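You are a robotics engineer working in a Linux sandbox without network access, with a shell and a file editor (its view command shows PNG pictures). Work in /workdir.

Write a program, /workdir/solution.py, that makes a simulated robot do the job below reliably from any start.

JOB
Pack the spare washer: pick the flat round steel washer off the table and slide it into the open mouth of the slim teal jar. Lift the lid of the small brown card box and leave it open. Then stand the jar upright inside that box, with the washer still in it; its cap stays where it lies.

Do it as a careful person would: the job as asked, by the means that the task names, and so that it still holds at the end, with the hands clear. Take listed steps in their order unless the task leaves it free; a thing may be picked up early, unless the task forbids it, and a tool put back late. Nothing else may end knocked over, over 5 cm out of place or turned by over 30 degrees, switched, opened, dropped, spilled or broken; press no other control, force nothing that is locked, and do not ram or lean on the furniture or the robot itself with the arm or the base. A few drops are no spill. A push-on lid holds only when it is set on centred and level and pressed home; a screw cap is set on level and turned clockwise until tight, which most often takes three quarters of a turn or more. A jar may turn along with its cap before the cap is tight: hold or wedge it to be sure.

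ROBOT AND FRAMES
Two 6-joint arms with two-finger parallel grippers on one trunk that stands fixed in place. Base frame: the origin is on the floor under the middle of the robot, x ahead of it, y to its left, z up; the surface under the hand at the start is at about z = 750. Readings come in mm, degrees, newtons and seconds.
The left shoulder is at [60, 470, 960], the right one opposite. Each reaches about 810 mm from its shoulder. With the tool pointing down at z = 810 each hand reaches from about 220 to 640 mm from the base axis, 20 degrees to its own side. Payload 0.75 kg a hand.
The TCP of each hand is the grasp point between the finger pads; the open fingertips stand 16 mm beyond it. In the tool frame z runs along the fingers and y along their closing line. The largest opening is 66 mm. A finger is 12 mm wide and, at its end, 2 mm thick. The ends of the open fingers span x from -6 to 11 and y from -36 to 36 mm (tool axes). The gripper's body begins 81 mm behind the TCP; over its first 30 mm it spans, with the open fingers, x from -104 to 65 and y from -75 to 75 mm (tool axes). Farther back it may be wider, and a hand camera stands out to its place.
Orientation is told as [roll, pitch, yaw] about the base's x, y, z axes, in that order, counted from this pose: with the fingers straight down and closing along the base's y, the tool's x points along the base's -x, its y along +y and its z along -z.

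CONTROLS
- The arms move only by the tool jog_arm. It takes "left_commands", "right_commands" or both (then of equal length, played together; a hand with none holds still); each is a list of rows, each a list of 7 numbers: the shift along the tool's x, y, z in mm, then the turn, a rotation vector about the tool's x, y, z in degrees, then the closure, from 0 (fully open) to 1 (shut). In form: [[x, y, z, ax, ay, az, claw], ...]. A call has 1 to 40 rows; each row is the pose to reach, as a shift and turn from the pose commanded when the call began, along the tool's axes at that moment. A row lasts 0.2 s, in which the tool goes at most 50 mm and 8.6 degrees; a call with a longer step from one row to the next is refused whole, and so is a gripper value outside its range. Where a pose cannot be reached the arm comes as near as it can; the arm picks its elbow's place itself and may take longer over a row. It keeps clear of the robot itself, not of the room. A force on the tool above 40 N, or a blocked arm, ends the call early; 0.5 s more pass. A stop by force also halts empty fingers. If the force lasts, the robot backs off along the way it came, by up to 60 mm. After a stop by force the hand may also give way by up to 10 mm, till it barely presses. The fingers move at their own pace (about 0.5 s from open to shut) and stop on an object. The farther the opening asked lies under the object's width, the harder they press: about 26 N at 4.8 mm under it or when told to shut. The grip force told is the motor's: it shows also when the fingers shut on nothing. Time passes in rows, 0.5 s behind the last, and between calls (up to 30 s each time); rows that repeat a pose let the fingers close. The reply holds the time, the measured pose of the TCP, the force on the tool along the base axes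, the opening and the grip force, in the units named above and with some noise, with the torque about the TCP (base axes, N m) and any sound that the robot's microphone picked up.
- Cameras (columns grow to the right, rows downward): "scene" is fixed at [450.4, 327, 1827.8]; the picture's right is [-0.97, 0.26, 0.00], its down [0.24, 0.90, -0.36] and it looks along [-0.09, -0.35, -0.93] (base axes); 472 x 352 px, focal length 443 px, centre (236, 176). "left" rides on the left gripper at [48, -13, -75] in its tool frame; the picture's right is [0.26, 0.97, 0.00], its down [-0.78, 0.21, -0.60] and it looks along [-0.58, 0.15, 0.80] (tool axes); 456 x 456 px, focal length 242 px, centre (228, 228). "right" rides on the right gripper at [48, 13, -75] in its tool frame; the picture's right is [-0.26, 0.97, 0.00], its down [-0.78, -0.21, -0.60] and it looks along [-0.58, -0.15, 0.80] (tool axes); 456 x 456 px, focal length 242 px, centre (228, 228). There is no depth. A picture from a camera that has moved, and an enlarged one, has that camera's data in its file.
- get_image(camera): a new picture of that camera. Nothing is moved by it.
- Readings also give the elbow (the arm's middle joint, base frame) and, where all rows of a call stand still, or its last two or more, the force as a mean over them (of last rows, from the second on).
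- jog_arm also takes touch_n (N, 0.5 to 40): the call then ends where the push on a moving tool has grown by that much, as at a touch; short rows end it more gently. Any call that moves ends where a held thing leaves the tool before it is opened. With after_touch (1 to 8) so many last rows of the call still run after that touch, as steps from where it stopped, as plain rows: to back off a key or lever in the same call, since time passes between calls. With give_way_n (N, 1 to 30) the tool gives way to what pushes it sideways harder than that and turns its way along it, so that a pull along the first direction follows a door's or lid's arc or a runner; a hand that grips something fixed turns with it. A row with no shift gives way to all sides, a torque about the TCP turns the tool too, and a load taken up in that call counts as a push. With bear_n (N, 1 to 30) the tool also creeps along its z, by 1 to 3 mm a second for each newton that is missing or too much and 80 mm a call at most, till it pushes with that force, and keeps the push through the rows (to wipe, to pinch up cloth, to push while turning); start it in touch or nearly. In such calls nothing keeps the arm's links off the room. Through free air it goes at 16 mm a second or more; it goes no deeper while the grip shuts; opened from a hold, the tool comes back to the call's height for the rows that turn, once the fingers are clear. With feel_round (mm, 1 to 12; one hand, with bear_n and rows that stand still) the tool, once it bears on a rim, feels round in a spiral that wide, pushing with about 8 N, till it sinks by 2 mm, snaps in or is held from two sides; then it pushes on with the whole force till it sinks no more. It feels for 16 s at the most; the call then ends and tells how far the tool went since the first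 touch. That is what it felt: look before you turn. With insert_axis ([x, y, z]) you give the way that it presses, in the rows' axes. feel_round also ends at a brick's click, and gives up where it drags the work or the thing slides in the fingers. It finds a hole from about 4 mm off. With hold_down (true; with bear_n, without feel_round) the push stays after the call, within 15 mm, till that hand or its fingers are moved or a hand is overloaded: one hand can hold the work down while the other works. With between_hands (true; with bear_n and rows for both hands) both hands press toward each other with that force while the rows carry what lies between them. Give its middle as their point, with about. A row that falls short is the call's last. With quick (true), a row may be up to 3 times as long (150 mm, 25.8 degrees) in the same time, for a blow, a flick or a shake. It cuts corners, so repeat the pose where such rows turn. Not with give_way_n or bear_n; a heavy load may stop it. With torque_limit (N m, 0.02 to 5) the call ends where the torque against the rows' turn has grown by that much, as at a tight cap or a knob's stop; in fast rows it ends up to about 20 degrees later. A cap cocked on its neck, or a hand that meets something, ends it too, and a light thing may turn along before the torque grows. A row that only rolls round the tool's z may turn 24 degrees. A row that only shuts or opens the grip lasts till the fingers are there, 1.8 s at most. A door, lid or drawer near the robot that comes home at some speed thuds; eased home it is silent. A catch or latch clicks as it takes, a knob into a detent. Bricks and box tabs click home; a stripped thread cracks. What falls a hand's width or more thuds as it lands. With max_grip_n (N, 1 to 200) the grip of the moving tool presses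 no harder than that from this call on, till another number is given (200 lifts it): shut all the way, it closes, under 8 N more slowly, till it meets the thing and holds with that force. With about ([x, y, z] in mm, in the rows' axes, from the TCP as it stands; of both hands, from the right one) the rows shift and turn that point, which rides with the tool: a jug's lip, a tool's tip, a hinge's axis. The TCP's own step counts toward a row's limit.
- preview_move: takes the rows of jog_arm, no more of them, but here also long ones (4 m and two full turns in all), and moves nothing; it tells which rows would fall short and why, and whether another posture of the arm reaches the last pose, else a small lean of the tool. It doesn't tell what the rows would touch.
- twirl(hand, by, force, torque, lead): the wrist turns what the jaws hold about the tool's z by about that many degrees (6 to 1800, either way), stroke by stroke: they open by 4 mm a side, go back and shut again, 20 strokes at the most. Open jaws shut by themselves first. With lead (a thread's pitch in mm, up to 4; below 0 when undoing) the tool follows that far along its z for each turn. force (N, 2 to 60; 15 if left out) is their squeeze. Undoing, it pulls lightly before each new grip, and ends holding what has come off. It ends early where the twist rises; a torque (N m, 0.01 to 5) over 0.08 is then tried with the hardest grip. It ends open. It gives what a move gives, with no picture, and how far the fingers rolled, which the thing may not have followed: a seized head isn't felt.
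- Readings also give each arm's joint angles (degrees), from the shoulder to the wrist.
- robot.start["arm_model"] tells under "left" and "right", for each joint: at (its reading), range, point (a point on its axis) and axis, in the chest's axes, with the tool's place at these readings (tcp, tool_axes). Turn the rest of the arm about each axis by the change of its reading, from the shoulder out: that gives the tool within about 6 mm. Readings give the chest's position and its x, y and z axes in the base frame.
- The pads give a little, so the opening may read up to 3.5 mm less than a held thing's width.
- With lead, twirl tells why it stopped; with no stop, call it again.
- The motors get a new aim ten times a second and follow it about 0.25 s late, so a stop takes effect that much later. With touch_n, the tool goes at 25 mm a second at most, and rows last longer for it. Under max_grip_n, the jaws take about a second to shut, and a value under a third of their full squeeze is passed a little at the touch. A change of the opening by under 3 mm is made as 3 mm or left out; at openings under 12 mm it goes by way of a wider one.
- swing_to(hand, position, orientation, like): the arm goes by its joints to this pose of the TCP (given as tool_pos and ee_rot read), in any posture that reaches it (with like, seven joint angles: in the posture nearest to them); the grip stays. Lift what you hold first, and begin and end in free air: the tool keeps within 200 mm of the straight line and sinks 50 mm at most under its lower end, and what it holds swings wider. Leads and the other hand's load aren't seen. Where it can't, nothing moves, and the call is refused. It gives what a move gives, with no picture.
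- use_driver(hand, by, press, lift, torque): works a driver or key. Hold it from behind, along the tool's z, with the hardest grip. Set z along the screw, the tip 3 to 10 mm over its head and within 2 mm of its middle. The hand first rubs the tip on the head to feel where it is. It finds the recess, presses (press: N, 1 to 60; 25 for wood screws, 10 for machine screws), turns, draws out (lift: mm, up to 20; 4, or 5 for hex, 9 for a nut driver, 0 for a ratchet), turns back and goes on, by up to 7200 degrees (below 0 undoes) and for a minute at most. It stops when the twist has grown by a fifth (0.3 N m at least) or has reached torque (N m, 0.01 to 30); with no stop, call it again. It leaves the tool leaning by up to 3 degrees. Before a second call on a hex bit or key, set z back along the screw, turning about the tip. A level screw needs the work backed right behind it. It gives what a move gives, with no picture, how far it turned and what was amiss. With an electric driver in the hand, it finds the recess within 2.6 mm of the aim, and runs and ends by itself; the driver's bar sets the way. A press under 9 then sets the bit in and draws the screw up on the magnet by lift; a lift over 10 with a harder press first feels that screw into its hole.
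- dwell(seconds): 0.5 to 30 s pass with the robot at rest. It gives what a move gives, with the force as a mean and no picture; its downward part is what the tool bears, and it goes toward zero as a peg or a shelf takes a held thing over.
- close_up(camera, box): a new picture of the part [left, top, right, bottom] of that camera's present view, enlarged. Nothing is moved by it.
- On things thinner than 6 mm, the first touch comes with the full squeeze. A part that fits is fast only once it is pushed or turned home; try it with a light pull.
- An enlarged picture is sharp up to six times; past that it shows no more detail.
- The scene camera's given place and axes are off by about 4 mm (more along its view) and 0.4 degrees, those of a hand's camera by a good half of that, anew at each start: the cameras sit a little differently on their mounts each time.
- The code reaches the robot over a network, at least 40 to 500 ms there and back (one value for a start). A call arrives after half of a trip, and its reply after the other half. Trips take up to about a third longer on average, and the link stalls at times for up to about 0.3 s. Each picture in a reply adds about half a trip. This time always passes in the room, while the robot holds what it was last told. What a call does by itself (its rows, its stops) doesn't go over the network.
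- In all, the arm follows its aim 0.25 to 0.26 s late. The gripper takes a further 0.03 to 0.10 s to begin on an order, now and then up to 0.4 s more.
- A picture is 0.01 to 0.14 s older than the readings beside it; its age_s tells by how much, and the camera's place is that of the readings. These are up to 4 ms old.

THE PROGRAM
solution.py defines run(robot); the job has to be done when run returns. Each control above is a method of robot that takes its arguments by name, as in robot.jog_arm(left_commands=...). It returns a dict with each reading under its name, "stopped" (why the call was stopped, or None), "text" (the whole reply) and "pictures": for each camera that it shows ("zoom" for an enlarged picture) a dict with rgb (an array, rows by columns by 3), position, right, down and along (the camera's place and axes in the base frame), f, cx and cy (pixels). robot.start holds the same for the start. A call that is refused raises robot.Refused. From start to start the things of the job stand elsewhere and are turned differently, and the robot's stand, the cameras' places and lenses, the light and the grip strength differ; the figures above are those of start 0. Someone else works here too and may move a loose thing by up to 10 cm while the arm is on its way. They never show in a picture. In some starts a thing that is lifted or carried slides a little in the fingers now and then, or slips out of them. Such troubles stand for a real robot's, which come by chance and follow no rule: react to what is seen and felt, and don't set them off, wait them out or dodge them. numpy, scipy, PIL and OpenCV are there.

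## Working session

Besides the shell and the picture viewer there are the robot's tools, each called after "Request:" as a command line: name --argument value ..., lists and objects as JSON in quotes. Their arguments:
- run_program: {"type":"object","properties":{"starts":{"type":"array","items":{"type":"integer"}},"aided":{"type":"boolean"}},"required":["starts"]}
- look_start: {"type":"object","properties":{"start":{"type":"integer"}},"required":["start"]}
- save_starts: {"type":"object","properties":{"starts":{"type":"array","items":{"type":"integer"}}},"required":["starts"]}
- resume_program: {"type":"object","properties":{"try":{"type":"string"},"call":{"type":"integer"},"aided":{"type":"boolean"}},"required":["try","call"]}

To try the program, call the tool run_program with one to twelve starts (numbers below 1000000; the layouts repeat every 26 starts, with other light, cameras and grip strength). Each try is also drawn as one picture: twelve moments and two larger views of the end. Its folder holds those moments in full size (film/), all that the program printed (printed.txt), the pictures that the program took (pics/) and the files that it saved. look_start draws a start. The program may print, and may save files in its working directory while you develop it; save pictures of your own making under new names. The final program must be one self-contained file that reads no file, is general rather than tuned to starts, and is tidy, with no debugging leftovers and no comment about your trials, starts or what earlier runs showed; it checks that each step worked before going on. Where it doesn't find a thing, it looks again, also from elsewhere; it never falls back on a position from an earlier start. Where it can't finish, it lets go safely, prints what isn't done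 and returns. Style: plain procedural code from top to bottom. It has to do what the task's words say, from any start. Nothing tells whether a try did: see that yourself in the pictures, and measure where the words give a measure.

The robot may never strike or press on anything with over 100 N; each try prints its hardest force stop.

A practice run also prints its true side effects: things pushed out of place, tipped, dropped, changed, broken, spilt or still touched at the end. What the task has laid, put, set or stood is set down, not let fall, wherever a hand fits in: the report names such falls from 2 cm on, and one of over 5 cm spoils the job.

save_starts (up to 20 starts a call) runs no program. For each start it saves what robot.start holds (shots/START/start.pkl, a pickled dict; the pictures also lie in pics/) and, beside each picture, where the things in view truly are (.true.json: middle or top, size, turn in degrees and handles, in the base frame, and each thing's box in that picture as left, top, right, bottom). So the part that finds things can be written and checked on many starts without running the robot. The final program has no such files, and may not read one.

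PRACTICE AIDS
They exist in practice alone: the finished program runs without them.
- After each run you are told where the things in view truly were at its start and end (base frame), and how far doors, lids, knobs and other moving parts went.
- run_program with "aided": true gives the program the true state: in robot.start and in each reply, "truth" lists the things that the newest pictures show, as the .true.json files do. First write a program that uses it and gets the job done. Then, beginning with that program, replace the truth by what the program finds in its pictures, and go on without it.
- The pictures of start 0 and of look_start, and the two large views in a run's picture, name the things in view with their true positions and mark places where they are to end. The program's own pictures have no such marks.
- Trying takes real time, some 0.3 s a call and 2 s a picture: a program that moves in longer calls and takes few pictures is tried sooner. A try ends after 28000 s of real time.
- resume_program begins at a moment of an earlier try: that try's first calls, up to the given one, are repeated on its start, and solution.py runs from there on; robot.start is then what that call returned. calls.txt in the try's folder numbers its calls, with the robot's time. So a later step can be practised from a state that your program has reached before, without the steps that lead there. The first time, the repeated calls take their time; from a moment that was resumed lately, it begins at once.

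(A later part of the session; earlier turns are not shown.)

Request:
run_program --starts '[65,66,67,55,58,62,64,68,69,70,71,72]' --aided true

```text
start 65: the program ran to its end; ended at 392 s after 207 calls; force stops 0; side effects: none; picture: runs/030_start65/film.png
truly, at the start (base frame, mm): washer middle [422.0, -133.0, 751.0], turned -157.0 degrees; teal jar top [431.0, 158.0, 754.0], turned 131.0 degrees; bolt box lid middle [603.0, 178.0, 801.0], turned to -0.0 degrees (shut 0.0, open 130.0); teal ribbed jar middle [431.0, 158.0, 847.0], turned 131.0 degrees; spares box top [605.0, 175.0, 754.0], turned -155.0 degrees
truly, at the end (base frame, mm): washer middle [443.0, 178.0, 765.0], turned 95.0 degrees; teal jar top [431.0, 159.0, 754.0], turned 131.0 degrees; bolt box lid middle [603.0, 178.0, 801.0], turned to -0.0 degrees (shut 0.0, open 130.0); teal ribbed jar middle [431.0, 159.0, 847.0], turned 131.0 degrees; spares box top [605.0, 175.0, 754.0], turned -155.0 degrees; vice jaw middle [340.0, 680.0, 820.0], slid to 0.0 (shut 0.0, open 80.0); vice screw bar middle [265.0, 680.0, 796.0], turned to 0.0 degrees (shut 0.0, open 200.0)
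truly, parts that move: bolt box lid turns from 0 (shut) to 130 (open) degrees: -0 at the start, -0 to -0 on the way, -0 at the end; vice jaw slides from 0 (shut) to 80 (open) mm: 0 at the start, 0 to 0 on the way, 0 at the end; vice screw bar turns from 0 (shut) to 200 (open) degrees: 0 at the start, 0 to 0 on the way, 0 at the end
c39 Trouble: the washer is not seen in the jar
c78 Trouble: the washer is nowhere to be seen
c111 Trouble: the washer is nowhere to be seen
c147 Trouble: the washer is nowhere to be seen
c177 Trouble: the washer is nowhere to be seen
c207 Trouble: the washer is nowhere to be seen
c207 Not done: putting the washer into the jar; opening the box's lid; standing the jar in the box

start 66: the program ran to its end; ended at 287 s after 146 calls; force stops 0; side effects: none; picture: runs/030_start66/film.png
truly, at the start (base frame, mm): washer middle [368.0, -142.0, 751.0], turned -161.0 degrees; teal jar top [418.0, -55.0, 754.0], turned -97.0 degrees; bolt box lid middle [455.0, 142.0, 801.0], turned to -0.0 degrees (shut 0.0, open 130.0); teal ribbed jar middle [418.0, -55.0, 847.0], turned -97.0 degrees; spares box top [452.0, 145.0, 754.0], turned 47.0 degrees; bolt box middle [452.0, 145.0, 775.0], turned 47.0 degrees
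truly, at the end (base frame, mm): washer middle [444.0, 143.0, 778.0], turned -131.0 degrees; teal jar top [444.0, 144.0, 776.0], turned -83.0 degrees; bolt box lid middle [400.0, 184.0, 833.0], turned to 124.4 degrees (shut 0.0, open 130.0); teal ribbed jar middle [444.0, 142.0, 870.0], turned -83.0 degrees; spares box top [444.0, 144.0, 754.0], turned 48.0 degrees; vice jaw middle [340.0, 680.0, 820.0], slid to 0.0 (shut 0.0, open 80.0); vice screw bar middle [265.0, 680.0, 796.0], turned to 0.0 degrees (shut 0.0, open 200.0); tumbler middle [535.0, 550.0, 796.0], turned -90.0 degrees
truly, parts that move: bolt box lid turns from 0 (shut) to 130 (open) degrees: -0 at the start, -0 to 124.4 on the way, 124.4 at the end; vice screw bar turns from 0 (shut) to 200 (open) degrees: 0 at the start, 0 to 0 on the way, 0 at the end; vice jaw slides from 0 (shut) to 80 (open) mm: 0 at the start, 0 to 0 on the way, 0 at the end
c15 Trouble: the washer is not where it was seen
c146 The job is done.

start 67: the program ran to its end; ended at 477 s after 235 calls; force stops 3, the hardest at 40 N; side effects: none; picture: runs/030_start67/film.png
truly, at the start (base frame, mm): washer middle [502.0, -281.0, 751.0], turned -131.0 degrees; teal jar top [396.0, -4.0, 754.0], turned -44.0 degrees; bolt box lid middle [485.0, 220.0, 801.0], turned to -0.0 degrees (shut 0.0, open 130.0); teal ribbed jar middle [396.0, -4.0, 847.0], turned -44.0 degrees; spares box top [488.0, 223.0, 754.0], turned -39.0 degrees; bolt box middle [488.0, 223.0, 775.0], turned -39.0 degrees
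truly, at the end (base frame, mm): teal jar top [489.0, 224.0, 776.0], turned -31.0 degrees; bolt box lid middle [526.0, 269.0, 834.0], turned to 122.6 degrees (shut 0.0, open 130.0); teal ribbed jar middle [488.0, 224.0, 870.0], turned -31.0 degrees; vice jaw middle [340.0, 680.0, 820.0], slid to 0.0 (shut 0.0, open 80.0); vice screw bar middle [265.0, 680.0, 796.0], turned to 0.0 degrees (shut 0.0, open 200.0)
truly, parts that move: bolt box lid turns from 0 (shut) to 130 (open) degrees: -0 at the start, -0 to 122.6 on the way, 122.6 at the end; vice jaw slides from 0 (shut) to 80 (open) mm: 0 at the start, 0 to 0 on the way, 0 at the end; vice screw bar turns from 0 (shut) to 200 (open) degrees: 0 at the start, 0 to 0 on the way, 0 at the end
c79 Trouble: the box is not where it was seen
c91 ! stopped: stopped in row 15 (left hand): the force on the tool passed its limit at 40 N (the reading
c92 ! stopped: stopped in row 12 (left hand): the force on the tool passed its limit at 40 N (the reading
c112 Trouble: the jar is not where it should be
c124 ! stopped: stopped in row 17 (left hand): the force on the tool passed its limit at 40 N (the reading
c145 Trouble: the jar is not where it should be
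c177 Trouble: the jar is not where it should be
c235 The job is done.

start 55: the program ran to its end; ended at 904 s after 567 calls; force stops 0; side effects: none; picture: runs/030_start55/film.png
truly, at the start (base frame, mm): washer middle [310.0, -155.0, 751.0], turned 127.0 degrees; teal jar top [394.0, 164.0, 754.0], turned -78.0 degrees; bolt box lid middle [564.0, 327.0, 801.0], turned to -0.0 degrees (shut 0.0, open 130.0); teal ribbed jar middle [394.0, 164.0, 847.0], turned -78.0 degrees; spares box top [568.0, 328.0, 754.0], turned -70.0 degrees; bolt box middle [568.0, 328.0, 775.0], turned -70.0 degrees
truly, at the end (base frame, mm): washer middle [400.0, 180.0, 755.0], turned 138.0 degrees; teal jar top [394.0, 164.0, 754.0], turned -78.0 degrees; bolt box lid middle [629.0, 349.0, 833.0], turned to 123.2 degrees (shut 0.0, open 130.0); teal ribbed jar middle [394.0, 164.0, 847.0], turned -78.0 degrees; spares box top [574.0, 329.0, 754.0], turned -70.0 degrees
truly, parts that move: bolt box lid turns from 0 (shut) to 130 (open) degrees: -0 at the start, -0 to 123.2 on the way, 123.2 at the end
c82 Trouble: the lid stands at only 0 degrees
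c129 Trouble: the lid stands at only 0 degrees
c172 Trouble: the lid stands at only 0 degrees
c221 Trouble: the lid stands at only 0 degrees
c232 Trouble: the box is not where it was seen
c327 Trouble: the lid stands at only 0 degrees
c373 Trouble: the lid stands at only 0 degrees
c417 Trouble: the lid stands at only 0 degrees
c470 Trouble: the lid stands at only 0 degrees
c515 Trouble: the lid stands at only 0 degrees
c565 Trouble: the lid stands at only 0 degrees
c567 Not done: standing the jar in the box

start 58: the program ran to its end; ended at 325 s after 217 calls; force stops 0; side effects: none; picture: runs/030_start58/film.png
truly, at the start (base frame, mm): washer middle [316.0, -213.0, 751.0], turned 92.0 degrees; teal jar top [380.0, 78.0, 754.0], turned -106.0 degrees; bolt box lid middle [536.0, 255.0, 801.0], turned to -0.0 degrees (shut 0.0, open 130.0); teal ribbed jar middle [380.0, 78.0, 847.0], turned -106.0 degrees; spares box top [538.0, 251.0, 754.0], turned -154.0 degrees; bolt box middle [538.0, 251.0, 775.0], turned -154.0 degrees
truly, at the end (base frame, mm): washer middle [542.0, 266.0, 778.0], turned 45.0 degrees; teal jar top [543.0, 252.0, 777.0], turned -75.0 degrees; bolt box lid middle [564.0, 198.0, 834.0], turned to 122.2 degrees (shut 0.0, open 130.0); teal ribbed jar middle [544.0, 252.0, 870.0], turned -75.0 degrees; spares box top [538.0, 250.0, 754.0], turned -153.0 degrees
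truly, parts that move: bolt box lid turns from 0 (shut) to 130 (open) degrees: -0 at the start, -0 to 122.2 on the way, 122.2 at the end
c25 ! stopped: stopped in row 4 (right hand): the held thing left the tool; the commanded pose is now the
c25 Trouble: the right arm was stopped on its way
c46 ! stopped: stopped in row 15 (right hand): the held thing left the tool; the commanded pose is now th
c46 Trouble: the right arm was stopped on its way
c78 ! stopped: stopped in row 11 (right hand): the held thing left the tool; the commanded pose is now th
c78 Trouble: the right arm was stopped on its way
c103 ! stopped: stopped in row 28 (right hand): the held thing left the tool; the commanded pose is now th
c103 Trouble: the right arm was stopped on its way
c191 ! stopped: stopped in row 3 (left hand): the held thing left the tool; the commanded pose is now the 
c191 Trouble: the jar slipped out of the fingers
c217 The job is done.

start 62: the program ran to its end; ended at 270 s after 142 calls; force stops 0; side effects: none; picture: runs/030_start62/film.png
truly, at the start (base frame, mm): washer middle [476.0, -170.0, 751.0], turned 74.0 degrees; teal jar top [327.0, 74.0, 754.0], turned 55.0 degrees; bolt box lid middle [566.0, 194.0, 801.0], turned to -0.0 degrees (shut 0.0, open 130.0); teal ribbed jar middle [327.0, 74.0, 847.0], turned 55.0 degrees; spares box top [569.0, 192.0, 754.0], turned -125.0 degrees
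truly, at the end (base frame, mm): teal jar top [570.0, 190.0, 776.0], turned 80.0 degrees; bolt box lid middle [619.0, 157.0, 833.0], turned to 123.2 degrees (shut 0.0, open 130.0); teal ribbed jar middle [572.0, 188.0, 870.0], turned 80.0 degrees; spares box top [571.0, 190.0, 754.0], turned -125.0 degrees
truly, parts that move: bolt box lid turns from 0 (shut) to 130 (open) degrees: -0 at the start, -0 to 123.2 on the way, 123.2 at the end
c15 Trouble: the washer is not where it was seen
c109 ! caught [-5.7  1.6 47.9] true centre [ -6.1   1.8 147. ] foot [-5.6  1.  54. ] z [799.0, 996.0] tilt 1 lid 122.5
c142 The job is done.

start 64: the program ran to its end; ended at 213 s after 108 calls; force stops 0; side effects: none; picture: runs/030_start64/film.png
truly, at the start (base frame, mm): washer middle [464.0, -126.0, 751.0], turned 160.0 degrees; teal jar top [353.0, 2.0, 754.0], turned 102.0 degrees; bolt box lid middle [668.0, 216.0, 801.0], turned to -0.0 degrees (shut 0.0, open 130.0); teal ribbed jar middle [353.0, 2.0, 847.0], turned 102.0 degrees
truly, at the end (base frame, mm): teal jar top [676.0, 206.0, 776.0], turned 135.0 degrees; bolt box lid middle [638.0, 160.0, 834.0], turned to 121.0 degrees (shut 0.0, open 130.0); teal ribbed jar middle [675.0, 206.0, 870.0], turned 135.0 degrees
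truly, parts that move: bolt box lid turns from 0 (shut) to 130 (open) degrees: -0 at the start, -0 to 121 on the way, 121 at the end
c108 The job is done.

start 68: the program ran to its end; ended at 207 s after 117 calls; force stops 0; side effects: none; picture: runs/030_start68/film.png
truly, at the start (base frame, mm): washer middle [446.0, -258.0, 751.0], turned -172.0 degrees; teal jar top [352.0, -74.0, 754.0], turned -174.0 degrees; bolt box lid middle [513.0, 340.0, 801.0], turned to -0.0 degrees (shut 0.0, open 130.0); teal ribbed jar middle [352.0, -74.0, 847.0], turned -174.0 degrees
truly, at the end (base frame, mm): teal jar top [517.0, 345.0, 776.0], turned -122.0 degrees; bolt box lid middle [570.0, 370.0, 833.0], turned to 124.4 degrees (shut 0.0, open 130.0); teal ribbed jar middle [518.0, 346.0, 870.0], turned -122.0 degrees
truly, parts that move: bolt box lid turns from 0 (shut) to 130 (open) degrees: -0 at the start, -0 to 124.4 on the way, 124.4 at the end; vice jaw slides from 0 (shut) to 80 (open) mm: 0 at the start, 0 to 0 on the way, 0 at the end
c117 The job is done.

start 69: the program ran to its end; ended at 243 s after 115 calls; force stops 0; side effects: none; picture: runs/030_start69/film.png
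truly, at the start (base frame, mm): washer middle [384.0, -260.0, 751.0], turned 19.0 degrees; bolt box lid middle [693.0, 268.0, 801.0], turned to -0.0 degrees (shut 0.0, open 130.0); teal ribbed jar middle [511.0, -45.0, 847.0], turned 85.0 degrees; spares box top [695.0, 265.0, 754.0], turned -147.0 degrees
truly, at the end (base frame, mm): teal jar top [697.0, 262.0, 776.0], turned 114.0 degrees; bolt box lid middle [728.0, 213.0, 834.0], turned to 123.0 degrees (shut 0.0, open 130.0); teal ribbed jar middle [698.0, 261.0, 870.0], turned 114.0 degrees; spares box top [697.0, 263.0, 754.0], turned -148.0 degrees
truly, parts that move: bolt box lid turns from 0 (shut) to 130 (open) degrees: -0 at the start, -0 to 123 on the way, 123 at the end
c115 The job is done.

start 70: the program ran to its end; ended at 237 s after 115 calls; force stops 0; side effects: none; picture: runs/030_start70/film.png
truly, at the start (base frame, mm): washer middle [366.0, -199.0, 751.0], turned 33.0 degrees; bolt box lid middle [643.0, 233.0, 801.0], turned to -0.0 degrees (shut 0.0, open 130.0); teal ribbed jar middle [531.0, -50.0, 847.0], turned 75.0 degrees
truly, at the end (base frame, mm): teal jar top [646.0, 229.0, 776.0], turned 103.0 degrees; bolt box lid middle [684.0, 187.0, 834.0], turned to 121.0 degrees (shut 0.0, open 130.0); teal ribbed jar middle [646.0, 228.0, 870.0], turned 103.0 degrees; spares box top [646.0, 230.0, 754.0], turned -139.0 degrees; vice jaw middle [340.0, 680.0, 820.0], slid to 0.0 (shut 0.0, open 80.0); vice screw bar middle [265.0, 680.0, 796.0], turned to 0.0 degrees (shut 0.0, open 200.0)
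truly, parts that move: bolt box lid turns from 0 (shut) to 130 (open) degrees: -0 at the start, -0 to 121 on the way, 121 at the end; vice jaw slides from 0 (shut) to 80 (open) mm: 0 at the start, 0 to 0 on the way, 0 at the end; vice screw bar turns from 0 (shut) to 200 (open) degrees: 0 at the start, 0 to 0 on the way, 0 at the end
c115 The job is done.

start 71: the program ran to its end; ended at 250 s after 152 calls; force stops 0; side effects: none; picture: runs/030_start71/film.png
truly, at the start (base frame, mm): washer middle [315.0, -285.0, 751.0], turned -58.0 degrees; bolt box lid middle [453.0, -10.0, 801.0], turned to -0.0 degrees (shut 0.0, open 130.0); teal ribbed jar middle [265.0, 14.0, 847.0], turned 165.0 degrees; spares box top [457.0, -10.0, 754.0], turned -89.0 degrees; bolt box middle [457.0, -10.0, 775.0], turned -89.0 degrees
truly, at the end (base frame, mm): teal jar top [457.0, -11.0, 776.0], turned -178.0 degrees; bolt box lid middle [516.0, -9.0, 834.0], turned to 122.0 degrees (shut 0.0, open 130.0); teal ribbed jar middle [457.0, -9.0, 870.0], turned -178.0 degrees; spares box top [458.0, -10.0, 754.0], turned -89.0 degrees; tumbler middle [500.0, 518.0, 796.0], turned -90.0 degrees
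truly, parts that move: bolt box lid turns from 0 (shut) to 130 (open) degrees: -0 at the start, -0 to 122 on the way, 122 at the end
c15 Trouble: the washer is not where it was seen
c104 ! caught [-0.8  4.2 46.3] true centre [ -2.    0.1 143. ] foot [-0.9  3.  50. ] z [794.0, 992.0] tilt 2 lid 121.3
c119 ! caught [-0.6  0.5 46.8] true centre [ -1.1  -4.  144. ] foot [-1. -1. 50.] z [795.0, 992.0] tilt 2 lid 121.3
c152 The job is done.

start 72: the program ran to its end; ended at 239 s after 114 calls; force stops 0; side effects: none; picture: runs/030_start72/film.png
truly, at the start (base frame, mm): washer middle [602.0, -201.0, 751.0], turned -56.0 degrees; teal jar top [462.0, 78.0, 754.0], turned 175.0 degrees; bolt box lid middle [600.0, 114.0, 801.0], turned to -0.0 degrees (shut 0.0, open 130.0); teal ribbed jar middle [462.0, 78.0, 847.0], turned 175.0 degrees; spares box top [603.0, 111.0, 754.0], turned -130.0 degrees
truly, at the end (base frame, mm): washer middle [601.0, 105.0, 778.0], turned -18.0 degrees; teal jar top [603.0, 109.0, 777.0], turned -174.0 degrees; bolt box lid middle [649.0, 72.0, 833.0], turned to 124.2 degrees (shut 0.0, open 130.0); teal ribbed jar middle [604.0, 107.0, 870.0], turned -174.0 degrees; spares box top [604.0, 111.0, 754.0], turned -130.0 degrees; vice jaw middle [340.0, 680.0, 820.0], slid to 0.0 (shut 0.0, open 80.0)
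truly, parts that move: bolt box lid turns from 0 (shut) to 130 (open) degrees: -0 at the start, -0 to 124.2 on the way, 124.2 at the end; vice jaw slides from 0 (shut) to 80 (open) mm: 0 at the start, 0 to 0 on the way, 0 at the end
c114 The job is done.
```

```bash
cd /workdir; wc -l src/*.py; cat src/a_head.py src/b_vision.py
```

```text
  121 src/a_head.py
  328 src/b_vision.py
  377 src/c_arm.py
  244 src/d_look.py
  108 src/e_washer.py
  146 src/f_lid.py
  289 src/g_jar.py
   54 src/h_run.py
   61 src/z_dev.py
 1728 total
"""Pack the spare washer: washer into the jar, box lid up, jar into the box.

Lengths are in mm, angles in degrees.  A pose is a pair (position, rotation matrix);
that of the box has the lid's angle as a third item.
The arms' readings are some degrees off, so every fine move follows a look with a hand
camera, in which the outline of a thing of known shape tells where the hand really is.
"""
from itertools import islice, product

import cv2
import numpy as np
from scipy.spatial.transform import Rotation

TABLE = 750.0
UP = np.array([0.0, 0.0, 1.0])
WORK_AREA = ((150.0, 850.0), (-480.0, 520.0))
CLUTTER_H = 120.0  # the height kept free for what stands to the left of the work area

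# The things, each in a frame at the middle of its foot.  The box's front is its +x.
WASHER_R, WASHER_HOLE_R, WASHER_H = 12.0, 6.25, 2.5
JAR_R, JAR_H, FOOT_R, NECK_R, MOUTH_R = 32.0, 195.0, 31.0, 27.8, 26.4
SHOULDER_H, NECK_H, RIB_PITCH, RIB_DEPTH, FLOOR_R, FLOOR_H = 165.8, 179.4, 24.4, 1.35, 30.2, 4.0
BOX_X, BOX_Y, BOX_H, CARD = 36.0, 56.0, 50.0, 1.5
LID_LENGTH, LID_OPEN = 80.0, 130.0
CAP_R, CAP_H = 32.0, 20.0

# The open +y finger in the tool frame: the corners of its outline as its camera sees it.
FINGER_OUTLINE = np.array([[-21.8, 38.4, -44.2], [-1.6, 33.3, 16.0], [8.7, 33.4, 16.0], [14.2, 45.8, -11.7]])
FINGER_ROOT = np.array([[-27.0, 39.0, -62.0], [25.0, 39.0, -62.0], [24.0, 68.0, -62.0], [-20.0, 68.0, -62.0]])
TIP_X, TIP_Z, FULL_OPENING = 3.5, 16.0, 66.0

# The arm: link lengths, and the ranges of waist, shoulder, elbow, forearm, wrist and roll.
SIDE = {"left": -1.0, "right": 1.0}
UPPER_ARM, ELBOW_OFFSET, FOREARM, WRIST_TO_TCP = 300.0, 59.55, 300.0, 199.8
JOINT_LOW = np.array([-175.0, -104.0, 2.0, -175.0, -105.0, -175.0])
JOINT_HIGH = np.array([175.0, 70.0, 178.0, 175.0, 126.0, 175.0])
PARKED = np.array([0.0, -20.0, 90.0, 0.0, 95.0, 0.0])
TOOL_DOWN = np.diag([-1.0, 1.0, -1.0])
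MISS_WEIGHTS = np.array([1.0, 1.0, 0.4])


class Trouble(Exception):
    """A step that cannot be finished."""


# ---------------------------------------------------------------- geometry

def unit(v):
    return v / np.linalg.norm(v, axis=-1, keepdims=True)


def turn(vector):
    """The rotation matrix of a rotation vector."""
    return cv2.Rodrigues(np.radians(np.asarray(vector, float)))[0]


def turn_vector(rotation):
    return Rotation.from_matrix(rotation).as_rotvec(degrees=True)


def rot_x(angle):
    return turn([angle, 0, 0])


def rot_y(angle):
    return turn([0, angle, 0])


def rot_z(angle):
    return turn([0, 0, angle])


def heading(v):
    return np.degrees(np.arctan2(v[1], v[0]))


def tilt_of(rotation):
    return np.degrees(np.arccos(np.clip(rotation[2, 2], -1, 1)))


def frame_along(direction):
    """Some rotation whose z axis has this direction."""
    across = unit(np.cross([0.3, 0.5, 0.8], direction))
    return np.stack([across, np.cross(unit(direction), across), unit(direction)], 1)


def placed(pose, points):
    """Points of a thing's own frame in the base frame."""
    return pose[0] + np.asarray(points, float) @ pose[1].T


def seen_from(pose, points):
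    """Points of the base frame in a thing's own frame."""
    return (np.asarray(points, float) - pose[0]) @ pose[1]


def on_table(xy, yaw=0.0):
    return np.array([xy[0], xy[1], TABLE]), rot_z(yaw)


def circle(radius, z, angles):
    """Points of a level circle, and its tangents."""
    c, s = np.cos(np.radians(angles)), np.sin(np.radians(angles))
    return np.stack([radius * c, radius * s, z + 0 * c], 1), np.stack([-s, c, 0 * c], 1)


def block(x0, x1, y0, y1, z0, z1):
    return np.array([[x, y, z] for x in (x0, x1) for y in (y0, y1) for z in (z0, z1)], float)


def lid_point(along, across, above, angle):
    """A point of the lid, measured from its hinge, in the box's frame."""
    return np.array([-BOX_X, 0.0, BOX_H]) + rot_y(-angle) @ [along, across, above]


def box_parts(lid_angle):
    """The corners of the box's body and of its lid."""
    lid = [lid_point(*corner, lid_angle) for corner in block(0, LID_LENGTH, -BOX_Y, BOX_Y, 0, CARD)]
    return [block(-BOX_X, BOX_X, -BOX_Y, BOX_Y, 0, BOX_H), np.array(lid)]


# ---------------------------------------------------------------- pictures

LIGHT, WARM, TEAL = np.eye(3)
COLOURS_TO_MAPS = np.array([[1 / 3, 1, -1], [1 / 3, 0, 1], [1 / 3, -1, 0]], np.float32)


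def make_view(picture, eye=None, axes=None):
    """A picture as three maps (lightness, red over blue, green over red) with its camera."""
    colours = cv2.GaussianBlur(picture["rgb"].astype(np.float32), (0, 0), 0.8) + 8
    return {
        "colours": colours,
        "maps": np.log(colours) @ COLOURS_TO_MAPS,
        "eye": np.array(picture["position"], float) if eye is None else eye,
        "axes": np.array([picture[k] for k in ("right", "down", "along")], float) if axes is None else axes,
        "f": picture["f"],
        "centre": np.array([picture["cx"], picture["cy"]], float),
        "hidden": np.zeros(colours.shape[:2], np.uint8),
    }


def project(view, points):
    local = (np.asarray(points, float) - view["eye"]) @ view["axes"].T
    return view["centre"] + view["f"] * local[..., :2] / np.maximum(local[..., 2:], 1.0)


def sample(image, pixels):
    """An image's values at an array of pixels that has two leading axes."""
    grid = np.clip(pixels - 0.5, -10, 5000).astype(np.float32)
    return cv2.remap(image, grid, None, cv2.INTER_LINEAR, borderMode=cv2.BORDER_REPLICATE)


def in_sight(view, pixels):
    height, width = view["hidden"].shape
    inside = ((pixels > 2) & (pixels < [width - 2, height - 2])).all(-1)
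    index = np.clip(pixels, 0, [width - 1, height - 1]).astype(int)
    return inside & (view["hidden"][index[..., 1], index[..., 0]] == 0)


def hide(view, points, margin=3):
    """Marks the part of a view that a convex body with these corners covers."""
    hull = cv2.convexHull(np.clip(project(view, points), -20000, 20000).astype(np.int32))
    cv2.fillConvexPoly(view["hidden"], hull, 1)
    cv2.polylines(view["hidden"], [hull], True, 1, 2 * margin)


# ---------------------------------------------------------------- outlines
# An outline function takes the eye, in the thing's frame, and gives a list of edges:
# (points, tangents, contrast).  Seen from the eye the thing lies to the left of the
# tangents, and its colour exceeds that on the other side by the mix of maps in contrast.

def straight_edge(a, b, contrast, spacing=3.0):
    count = max(2, int(np.linalg.norm(b - a) / spacing))
    return a + np.outer(np.linspace(0.08, 0.92, count), b - a), np.tile(unit(b - a), (count, 1)), contrast


def convex_outline(parts, eye, contrast):
    """The outline of a union of convex bodies."""
    view = {"eye": eye, "axes": frame_along(np.mean(np.concatenate(parts), 0) - eye).T, "f": 1000.0, "centre": 0.0}
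    flat = [project(view, part).astype(np.float32) for part in parts]
    orders = [cv2.convexHull(points, clockwise=True, returnPoints=False).ravel() for points in flat]
    edges = []
    for i, (part, order) in enumerate(zip(parts, orders)):
        for a, b in zip(part[order], part[np.roll(order, -1)]):
            if np.linalg.norm(b - a) < 6:
                continue
            points, tangents, _ = straight_edge(a, b, contrast)
            free = np.array([all(cv2.pointPolygonTest(flat[k][orders[k]], tuple(pixel), True) < (-1 if k < i else 1)
                                 for k in range(len(parts)) if k != i) for pixel in project(view, points)])
            edges.append((points[free], tangents[free], contrast))
    return edges


def box_outline(eye, lid_angle):
    """The box's outline without the open hinge, and without the foot of its front where the label blurs into that."""
    edges = []
    for points, tangents, contrast in convex_outline(box_parts(lid_angle), eye, 5.0 * WARM):
        x, y, z = points.T
        blurred = (x > BOX_X - 1) & (z < 1) & (abs(y) < 40) & (eye[0] < 0.7 * eye[2])
        hinge = (np.hypot(x + BOX_X, z - BOX_H) < 2) & (lid_angle > 60)
        edges.append((points[~blurred & ~hinge], tangents[~blurred & ~hinge], contrast))
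    return edges


def washer_outline(eye):
    facing = heading(eye)
    near, far = facing + np.arange(-85, 86, 7.0), facing + np.arange(95, 266, 7.0)
    edges = [circle(WASHER_R, WASHER_H, far), circle(WASHER_R, WASHER_H, near)]
    for angles in (near, far):
        points, tangents = circle(WASHER_HOLE_R, WASHER_H, angles[::2])
        edges.append((points, -tangents))
    return [(points, tangents, -5.0 * WARM) for points, tangents in edges]


def jar_radius(z):
    ribs = np.clip((SHOULDER_H - z) / RIB_PITCH, 0, 6)
    smooth = np.interp(z, [0, 8, SHOULDER_H, NECK_H], [FOOT_R, JAR_R, JAR_R, NECK_R])
    return smooth - RIB_DEPTH * np.sin(np.pi * ribs) ** 2


def jar_silhouette(eye):
    """The points where lines of sight graze the jar without passing through it, and their tangents."""
    distance, heights = max(np.hypot(eye[0], eye[1]), 1.0), np.arange(0.5, JAR_H, 0.5)
    radii = jar_radius(heights)
    slopes = np.gradient(radii, heights)
    cosines = (radii + slopes * (eye[2] - heights)) / distance
    grazed, found = abs(cosines) < 1, []
    for side in (-1, 1):
        angles = heading(eye) + side * np.degrees(np.arccos(cosines[grazed]))
        points, along = circle(radii[grazed], heights[grazed], angles)
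        normals = np.column_stack([along[:, 1], -along[:, 0], -slopes[grazed]])
        found.append((points, unit(np.cross(normals, points - eye))))
    for z in (0.0, 8.0, SHOULDER_H, JAR_H):
        points, along = circle(jar_radius(z), z, np.arange(0, 360, 6.0))
        if abs(eye[2] - z) > 0.1 * distance:
            found.append((points, np.sign(eye[2] - z) * along))
    points, tangents = (np.concatenate(part) for part in zip(*found))
    rays = points[:, None] + unit(points - eye)[:, None] * 7 * np.sinh(np.linspace(-4, 4, 60))[:, None]
    within = np.hypot(rays[..., 0], rays[..., 1]) < jar_radius(rays[..., 2]) - 0.12
    clear = np.flatnonzero(~(within & (abs(rays[..., 2] - JAR_H / 2) < JAR_H / 2)).any(1))
    apparent = unit(points[clear] - eye) * np.linalg.norm(eye - JAR_H / 2 * UP)
    spaced = clear[np.unique(np.round(apparent / 4), axis=0, return_index=True)[1]]
    return points[spaced], tangents[spaced]


def jar_outline(eye):
    """The jar's silhouette, its mouth and its black floor.  Seen from high above its sides mirror the table."""
    steepness = (eye[2] - JAR_H) / max(np.hypot(eye[0], eye[1]), 1.0)
    edges = [(*jar_silhouette(eye), 3.0 * TEAL)] if steepness < 3 or eye[2] < 2 * JAR_H else []
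    if steepness > 0.1:
        points, tangents = circle(FLOOR_R, FLOOR_H, np.arange(0, 360, 7.5))
        at_mouth = points + (eye - points) * (JAR_H - FLOOR_H) / (eye[2] - FLOOR_H)
        seen = np.hypot(at_mouth[:, 0], at_mouth[:, 1]) < MOUTH_R - 3
        edges.append((points[seen], tangents[seen], -2.0 * LIGHT))
        clear = 180 if steepness > 2.5 else 100
        edges.append((*circle(MOUTH_R, JAR_H, heading(eye) + np.arange(-clear, clear, 6.0)), -2.0 * LIGHT))
    return edges


def finger_outline(_eye):
    edges = []
    for corners in (FINGER_OUTLINE[::-1], FINGER_OUTLINE * [1, -1, 1]):
        edges += [straight_edge(a, b, -1.5 * LIGHT, min(2.0, np.linalg.norm(b - a) / 10))
                  for a, b in zip(corners, corners[1:])]
    return edges


# ---------------------------------------------------------------- fitting outlines to pictures

def outline_in_view(view, outline, pose):
    """An outline's points in the base frame, their pixels, outward normals and contrasts."""
    edges = outline(seen_from(pose, view["eye"]), *pose[2:])
    points = placed(pose, np.concatenate([edge[0] for edge in edges]))
    tangents = np.concatenate([edge[1] for edge in edges]) @ pose[1].T
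    contrast = np.concatenate([np.tile(edge[2], (len(edge[0]), 1)) for edge in edges])
    pixels = project(view, points)
    run = unit(project(view, points + 0.1 * tangents) - pixels + 1e-9)
    return points, pixels, np.stack([-run[:, 1], run[:, 0]], 1), contrast


def best_shift(view, pixels, normals, contrast, reach, band):
    """The shift of an outline in the picture that best parts the thing's colour from the rest."""
    maps = cv2.GaussianBlur(view["maps"], (0, 0), band / 2)
    steps = np.arange(-reach, reach + 1e-6, max(band / 2, reach / 20))
    shifts = np.stack(np.meshgrid(steps, steps), -1).reshape(-1, 1, 2)
    inner, outer = pixels - band * normals + shifts, pixels + band * normals + shifts
    step = ((sample(maps, inner) - sample(maps, outer)) * contrast).sum(-1)
    score = (np.clip(step, -0.5, 1.0) * in_sight(view, inner) * in_sight(view, outer)).mean(1)
    return shifts[np.argmax(score - 0.03 * (np.linalg.norm(shifts[:, 0], axis=1) / reach) ** 2), 0]


def nearest_edges(view, pixels, normals, contrast, reach):
    """How far along each normal the best edge lies, and whether it is a clear one."""
    half = int(max(2, reach / 2))
    offsets = np.arange(-2 * int(reach) - half, 2 * int(reach) + half + 1) / 2
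    colours = sample(view["colours"], pixels[:, None] + normals[:, None] * offsets[:, None])
    profile = ((colours / colours.mean(1, keepdims=True)) @ COLOURS_TO_MAPS * contrast[:, None]).sum(-1)
    total = np.cumsum(profile, 1) - profile / 2
    step = (2 * total[:, half:-half] - total[:, :-2 * half] - total[:, 2 * half:]) / half
    offsets = offsets[half:-half]
    rows = np.arange(len(pixels))
    best = np.clip(np.argmax(step * (1 - 0.3 * (offsets / reach) ** 2), 1), 1, len(offsets) - 2)
    before, peak, after = step[rows, best - 1], step[rows, best], step[rows, best + 1]
    found = offsets[best] + np.clip(0.25 * (before - after) / np.minimum(before - 2 * peak + after, -1e-9), -0.5, 0.5)
    return found, (peak > 0.1) & in_sight(view, pixels + normals * found[:, None])


def lid_swing(box, points):
    """How far these points of a box move when its lid opens by a degree."""
    from_hinge = seen_from(box, points) - [-BOX_X, 0, BOX_H]
    return np.radians(np.cross([0, -1, 0], from_hinge) * (from_hinge[:, 2:] > 0.01)) @ box[1].T


def align(views, outline, pose, pivot, spread, search=0.0, reach=10.0):
    """Moves a thing till its outline lies on the edges in the views.

    A box's pose has the lid's angle as a third item.  spread tells how far the pose may be
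    off (3 shifts, 3 turns about the pivot, the lid), search how far in mm the thing is first
    looked for, and reach how far single edges may lie from there.
    Returns the pose and the share of the outline in sight that lies on an edge.
    """
    spread = np.maximum(np.append(spread, 0.0)[:7], 1e-3)
    change, fitted, share = np.zeros(7), pose, 0.0
    for stage in ([None] if search else []) + [reach * part for part in (1.0, 0.6, 0.36, 0.22, 0.14, 0.14)]:
        lines, misses, windows, clear, visible = [], [], [], [], []
        for view in views:
            points, pixels, normals, contrast = outline_in_view(view, outline, fitted)
            scale = view["f"] / np.percentile(np.linalg.norm(points - view["eye"], axis=1), 35)
            window = max(2.5, (reach if stage is None else stage) * scale)
            if stage is None:
                miss = normals @ best_shift(view, pixels, normals, contrast, search * scale, max(1.5, window / 2))
                good = np.ones(len(miss), bool)
            else:
                miss, good = nearest_edges(view, pixels, normals, contrast, window)
                good &= in_sight(view, pixels)
            slope = np.stack([((project(view, points + 0.01 * axis) - pixels) * normals).sum(1) * 100
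                              for axis in np.eye(3)], 1)
            lines.append(np.column_stack([slope, np.radians(np.cross(points - pivot - change[:3], slope)),
                                          (lid_swing(fitted, points) * slope).sum(1)]))
            misses.append(miss)
            windows.append(np.full(len(miss), window))
            clear.append(good)
            visible.append(in_sight(view, pixels))
        lines, misses, windows, clear, visible = map(np.concatenate, (lines, misses, windows, clear, visible))
        step = np.zeros(7)
        for softness in (1.0, 0.5, 0.3, 0.2, 0.2):
            weights = clear / ((softness * windows) ** 2 + (misses - lines @ step) ** 2) / 8
            step = np.linalg.solve((lines.T * weights) @ lines + np.diag(spread ** -2),
                                   (lines.T * weights) @ misses - change / spread ** 2)
        change += step
        rotation = turn(change[3:6])
        fitted = (pivot + change[:3] + rotation @ (pose[0] - pivot), rotation @ pose[1],
                  *[round(lid_angle + change[6], 1) for lid_angle in pose[2:]])
        share = (clear & (abs(misses - lines @ step) < 0.55 * windows)).sum() / max(visible.sum(), 0.4 * len(visible))
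    return fitted, share


# ---------------------------------------------------------------- finding things anywhere in a view

def work_grid(z, step):
    x, y = np.meshgrid(np.arange(*WORK_AREA[0], step), np.arange(*WORK_AREA[1], step), indexing="ij")
    return np.stack([x, y, np.full_like(x, z)], -1)


def peaks(score, grid, least, apart, most=4):
    """The places of the highest separate peaks of a score over the work grid."""
    score, found = score.copy(), []
    while len(found) < most and score.max() > least:
        place = grid[np.unravel_index(np.argmax(score), score.shape)][:2]
        found.append(place)
        score[np.linalg.norm(grid[..., :2] - place, axis=-1) < apart] = -np.inf
    return found


def ring_samples(view, maps, grid, radius, count, z=0.0):
    """The maps on a ring round each place of the grid, and whether these points are in sight."""
    pixels = [project(view, grid + point) for point in circle(radius, z, np.arange(count) * 360 / count)[0]]
    return np.array([sample(maps, p) for p in pixels]), np.array([in_sight(view, p) for p in pixels])


def wood_colour(view):
    """The middle colour of the table's wood in a view."""
    pixels = project(view, work_grid(TABLE, 8.0))
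    colours = sample(view["maps"], pixels)[in_sight(view, pixels)]
    if len(colours) < 10:
        return np.zeros(3)
    colours = colours[(colours[:, 0] >= np.percentile(colours[:, 0], 50))]
    return np.median(colours[colours[:, 2] <= np.percentile(colours[:, 2], 70)], 0)


def washer_places(view):
    """Small rings that are greyer than the wood all round them."""
    grid, wood = work_grid(TABLE + WASHER_H, 2.0), wood_colour(view)
    metal, seen = ring_samples(view, view["maps"], grid, 9.0, 8)
    around, _ = ring_samples(view, view["maps"], grid, 18.0, 8)
    score = np.sort(around[..., 1] - metal[..., 1], 0)[1] - np.maximum(abs(metal[..., 2].mean(0)) - 0.2, 0)
    off_wood = abs(np.median(around, 0) - wood)
    on_wood = (off_wood[..., 0] < 1.0) & (off_wood[..., 1] < 0.2) & (off_wood[..., 2] < 0.2)
    return peaks(np.where(seen.all(0) & on_wood, score, -1), grid, 0.04, 30)


def washer_on_floor(view, jar):
    """Whether a ring that is lighter than the jar's black floor lies on it."""
    x, y = np.meshgrid(np.arange(-20.0, 21.0), np.arange(-20.0, 21.0))
    grid = placed(jar, np.stack([x, y, np.full_like(x, FLOOR_H + WASHER_H)], -1))
    light = cv2.GaussianBlur(view["maps"][..., 0], (0, 0), 2)
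    metal, hole = (ring_samples(view, light, grid, radius, 12)[0] for radius in (9.0, 3.0))
    floor = np.median(hole[:, np.hypot(x, y) < 20])
    score = np.sort(metal, 0)[1] - np.maximum(hole.mean(0), floor)
    print("washer on floor", score.max(), floor)  # DEV
    return score[np.hypot(x, y) < 20].max() > 0.08


def teal_map(view):
    return np.clip((view["maps"][..., 2] - wood_colour(view)[2] - 0.2) / 0.15, 0, 1).astype(np.float32)


def cap_places(view):
    """Teal discs of the cap's size."""
    grid, teal = work_grid(TABLE + CAP_H, 4.0), teal_map(view)
    inner, seen = ring_samples(view, teal, grid, 22.0, 8)
    around, _ = ring_samples(view, teal, grid, 48.0, 12)
    return peaks(np.where(seen.all(0), inner.mean(0) - 2 * around.mean(0), -1), grid, 0.7, 60)


def jar_places(view):
    """Tall teal columns with a dark mouth."""
    grid, wood, teal = work_grid(TABLE, 4.0), wood_colour(view), teal_map(view)
    rings = [ring_samples(view, teal, grid, 20.0, 6, z) for z in (10.0, 70.0, 130.0, JAR_H)]
    filled = np.mean([values * seen + 0.4 * ~seen for values, seen in rings], (0, 1))
    beside = np.mean([np.sort(ring_samples(view, teal, grid, 42.0, 12, z)[0], 0)[:5] for z in (10.0, 100.0, JAR_H)], (0, 1))
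    mouth, seen = ring_samples(view, view["maps"], grid, 14.0, 8, JAR_H)
    dark = np.clip(wood[0] - np.sort(mouth[..., 0], 0)[2] - 0.6, 0, 0.7)
    return peaks(np.where(seen.mean(0) > 0.5, filled - beside + 0.5 * dark, -1), grid, 0.85, 60)


def box_places(view):
    """Patches of the lid's size that are browner than the wood round them."""
    grid = work_grid(TABLE + BOX_H, 4.0)
    maps = cv2.GaussianBlur(view["maps"], (0, 0), 1.5)
    inner, seen = ring_samples(view, maps, grid, 26.0, 8)
    around, _ = ring_samples(view, maps, grid, 95.0, 12)
    wood = wood_colour(view)
    score = np.sort(inner[..., 1], 0)[2] - np.maximum(np.median(around[..., 1], 0), wood[1] - 0.05)
    brown = (np.median(inner[..., 2], 0) < wood[2] + 0.05) & (np.median(inner[..., 0], 0) > wood[0] - 1.8)
    score = cv2.GaussianBlur(np.where(brown & (seen.mean(0) > 0.6), score, 0).astype(np.float32), (0, 0), 2.5)
    return peaks(score, grid, 0.08, 100)
```

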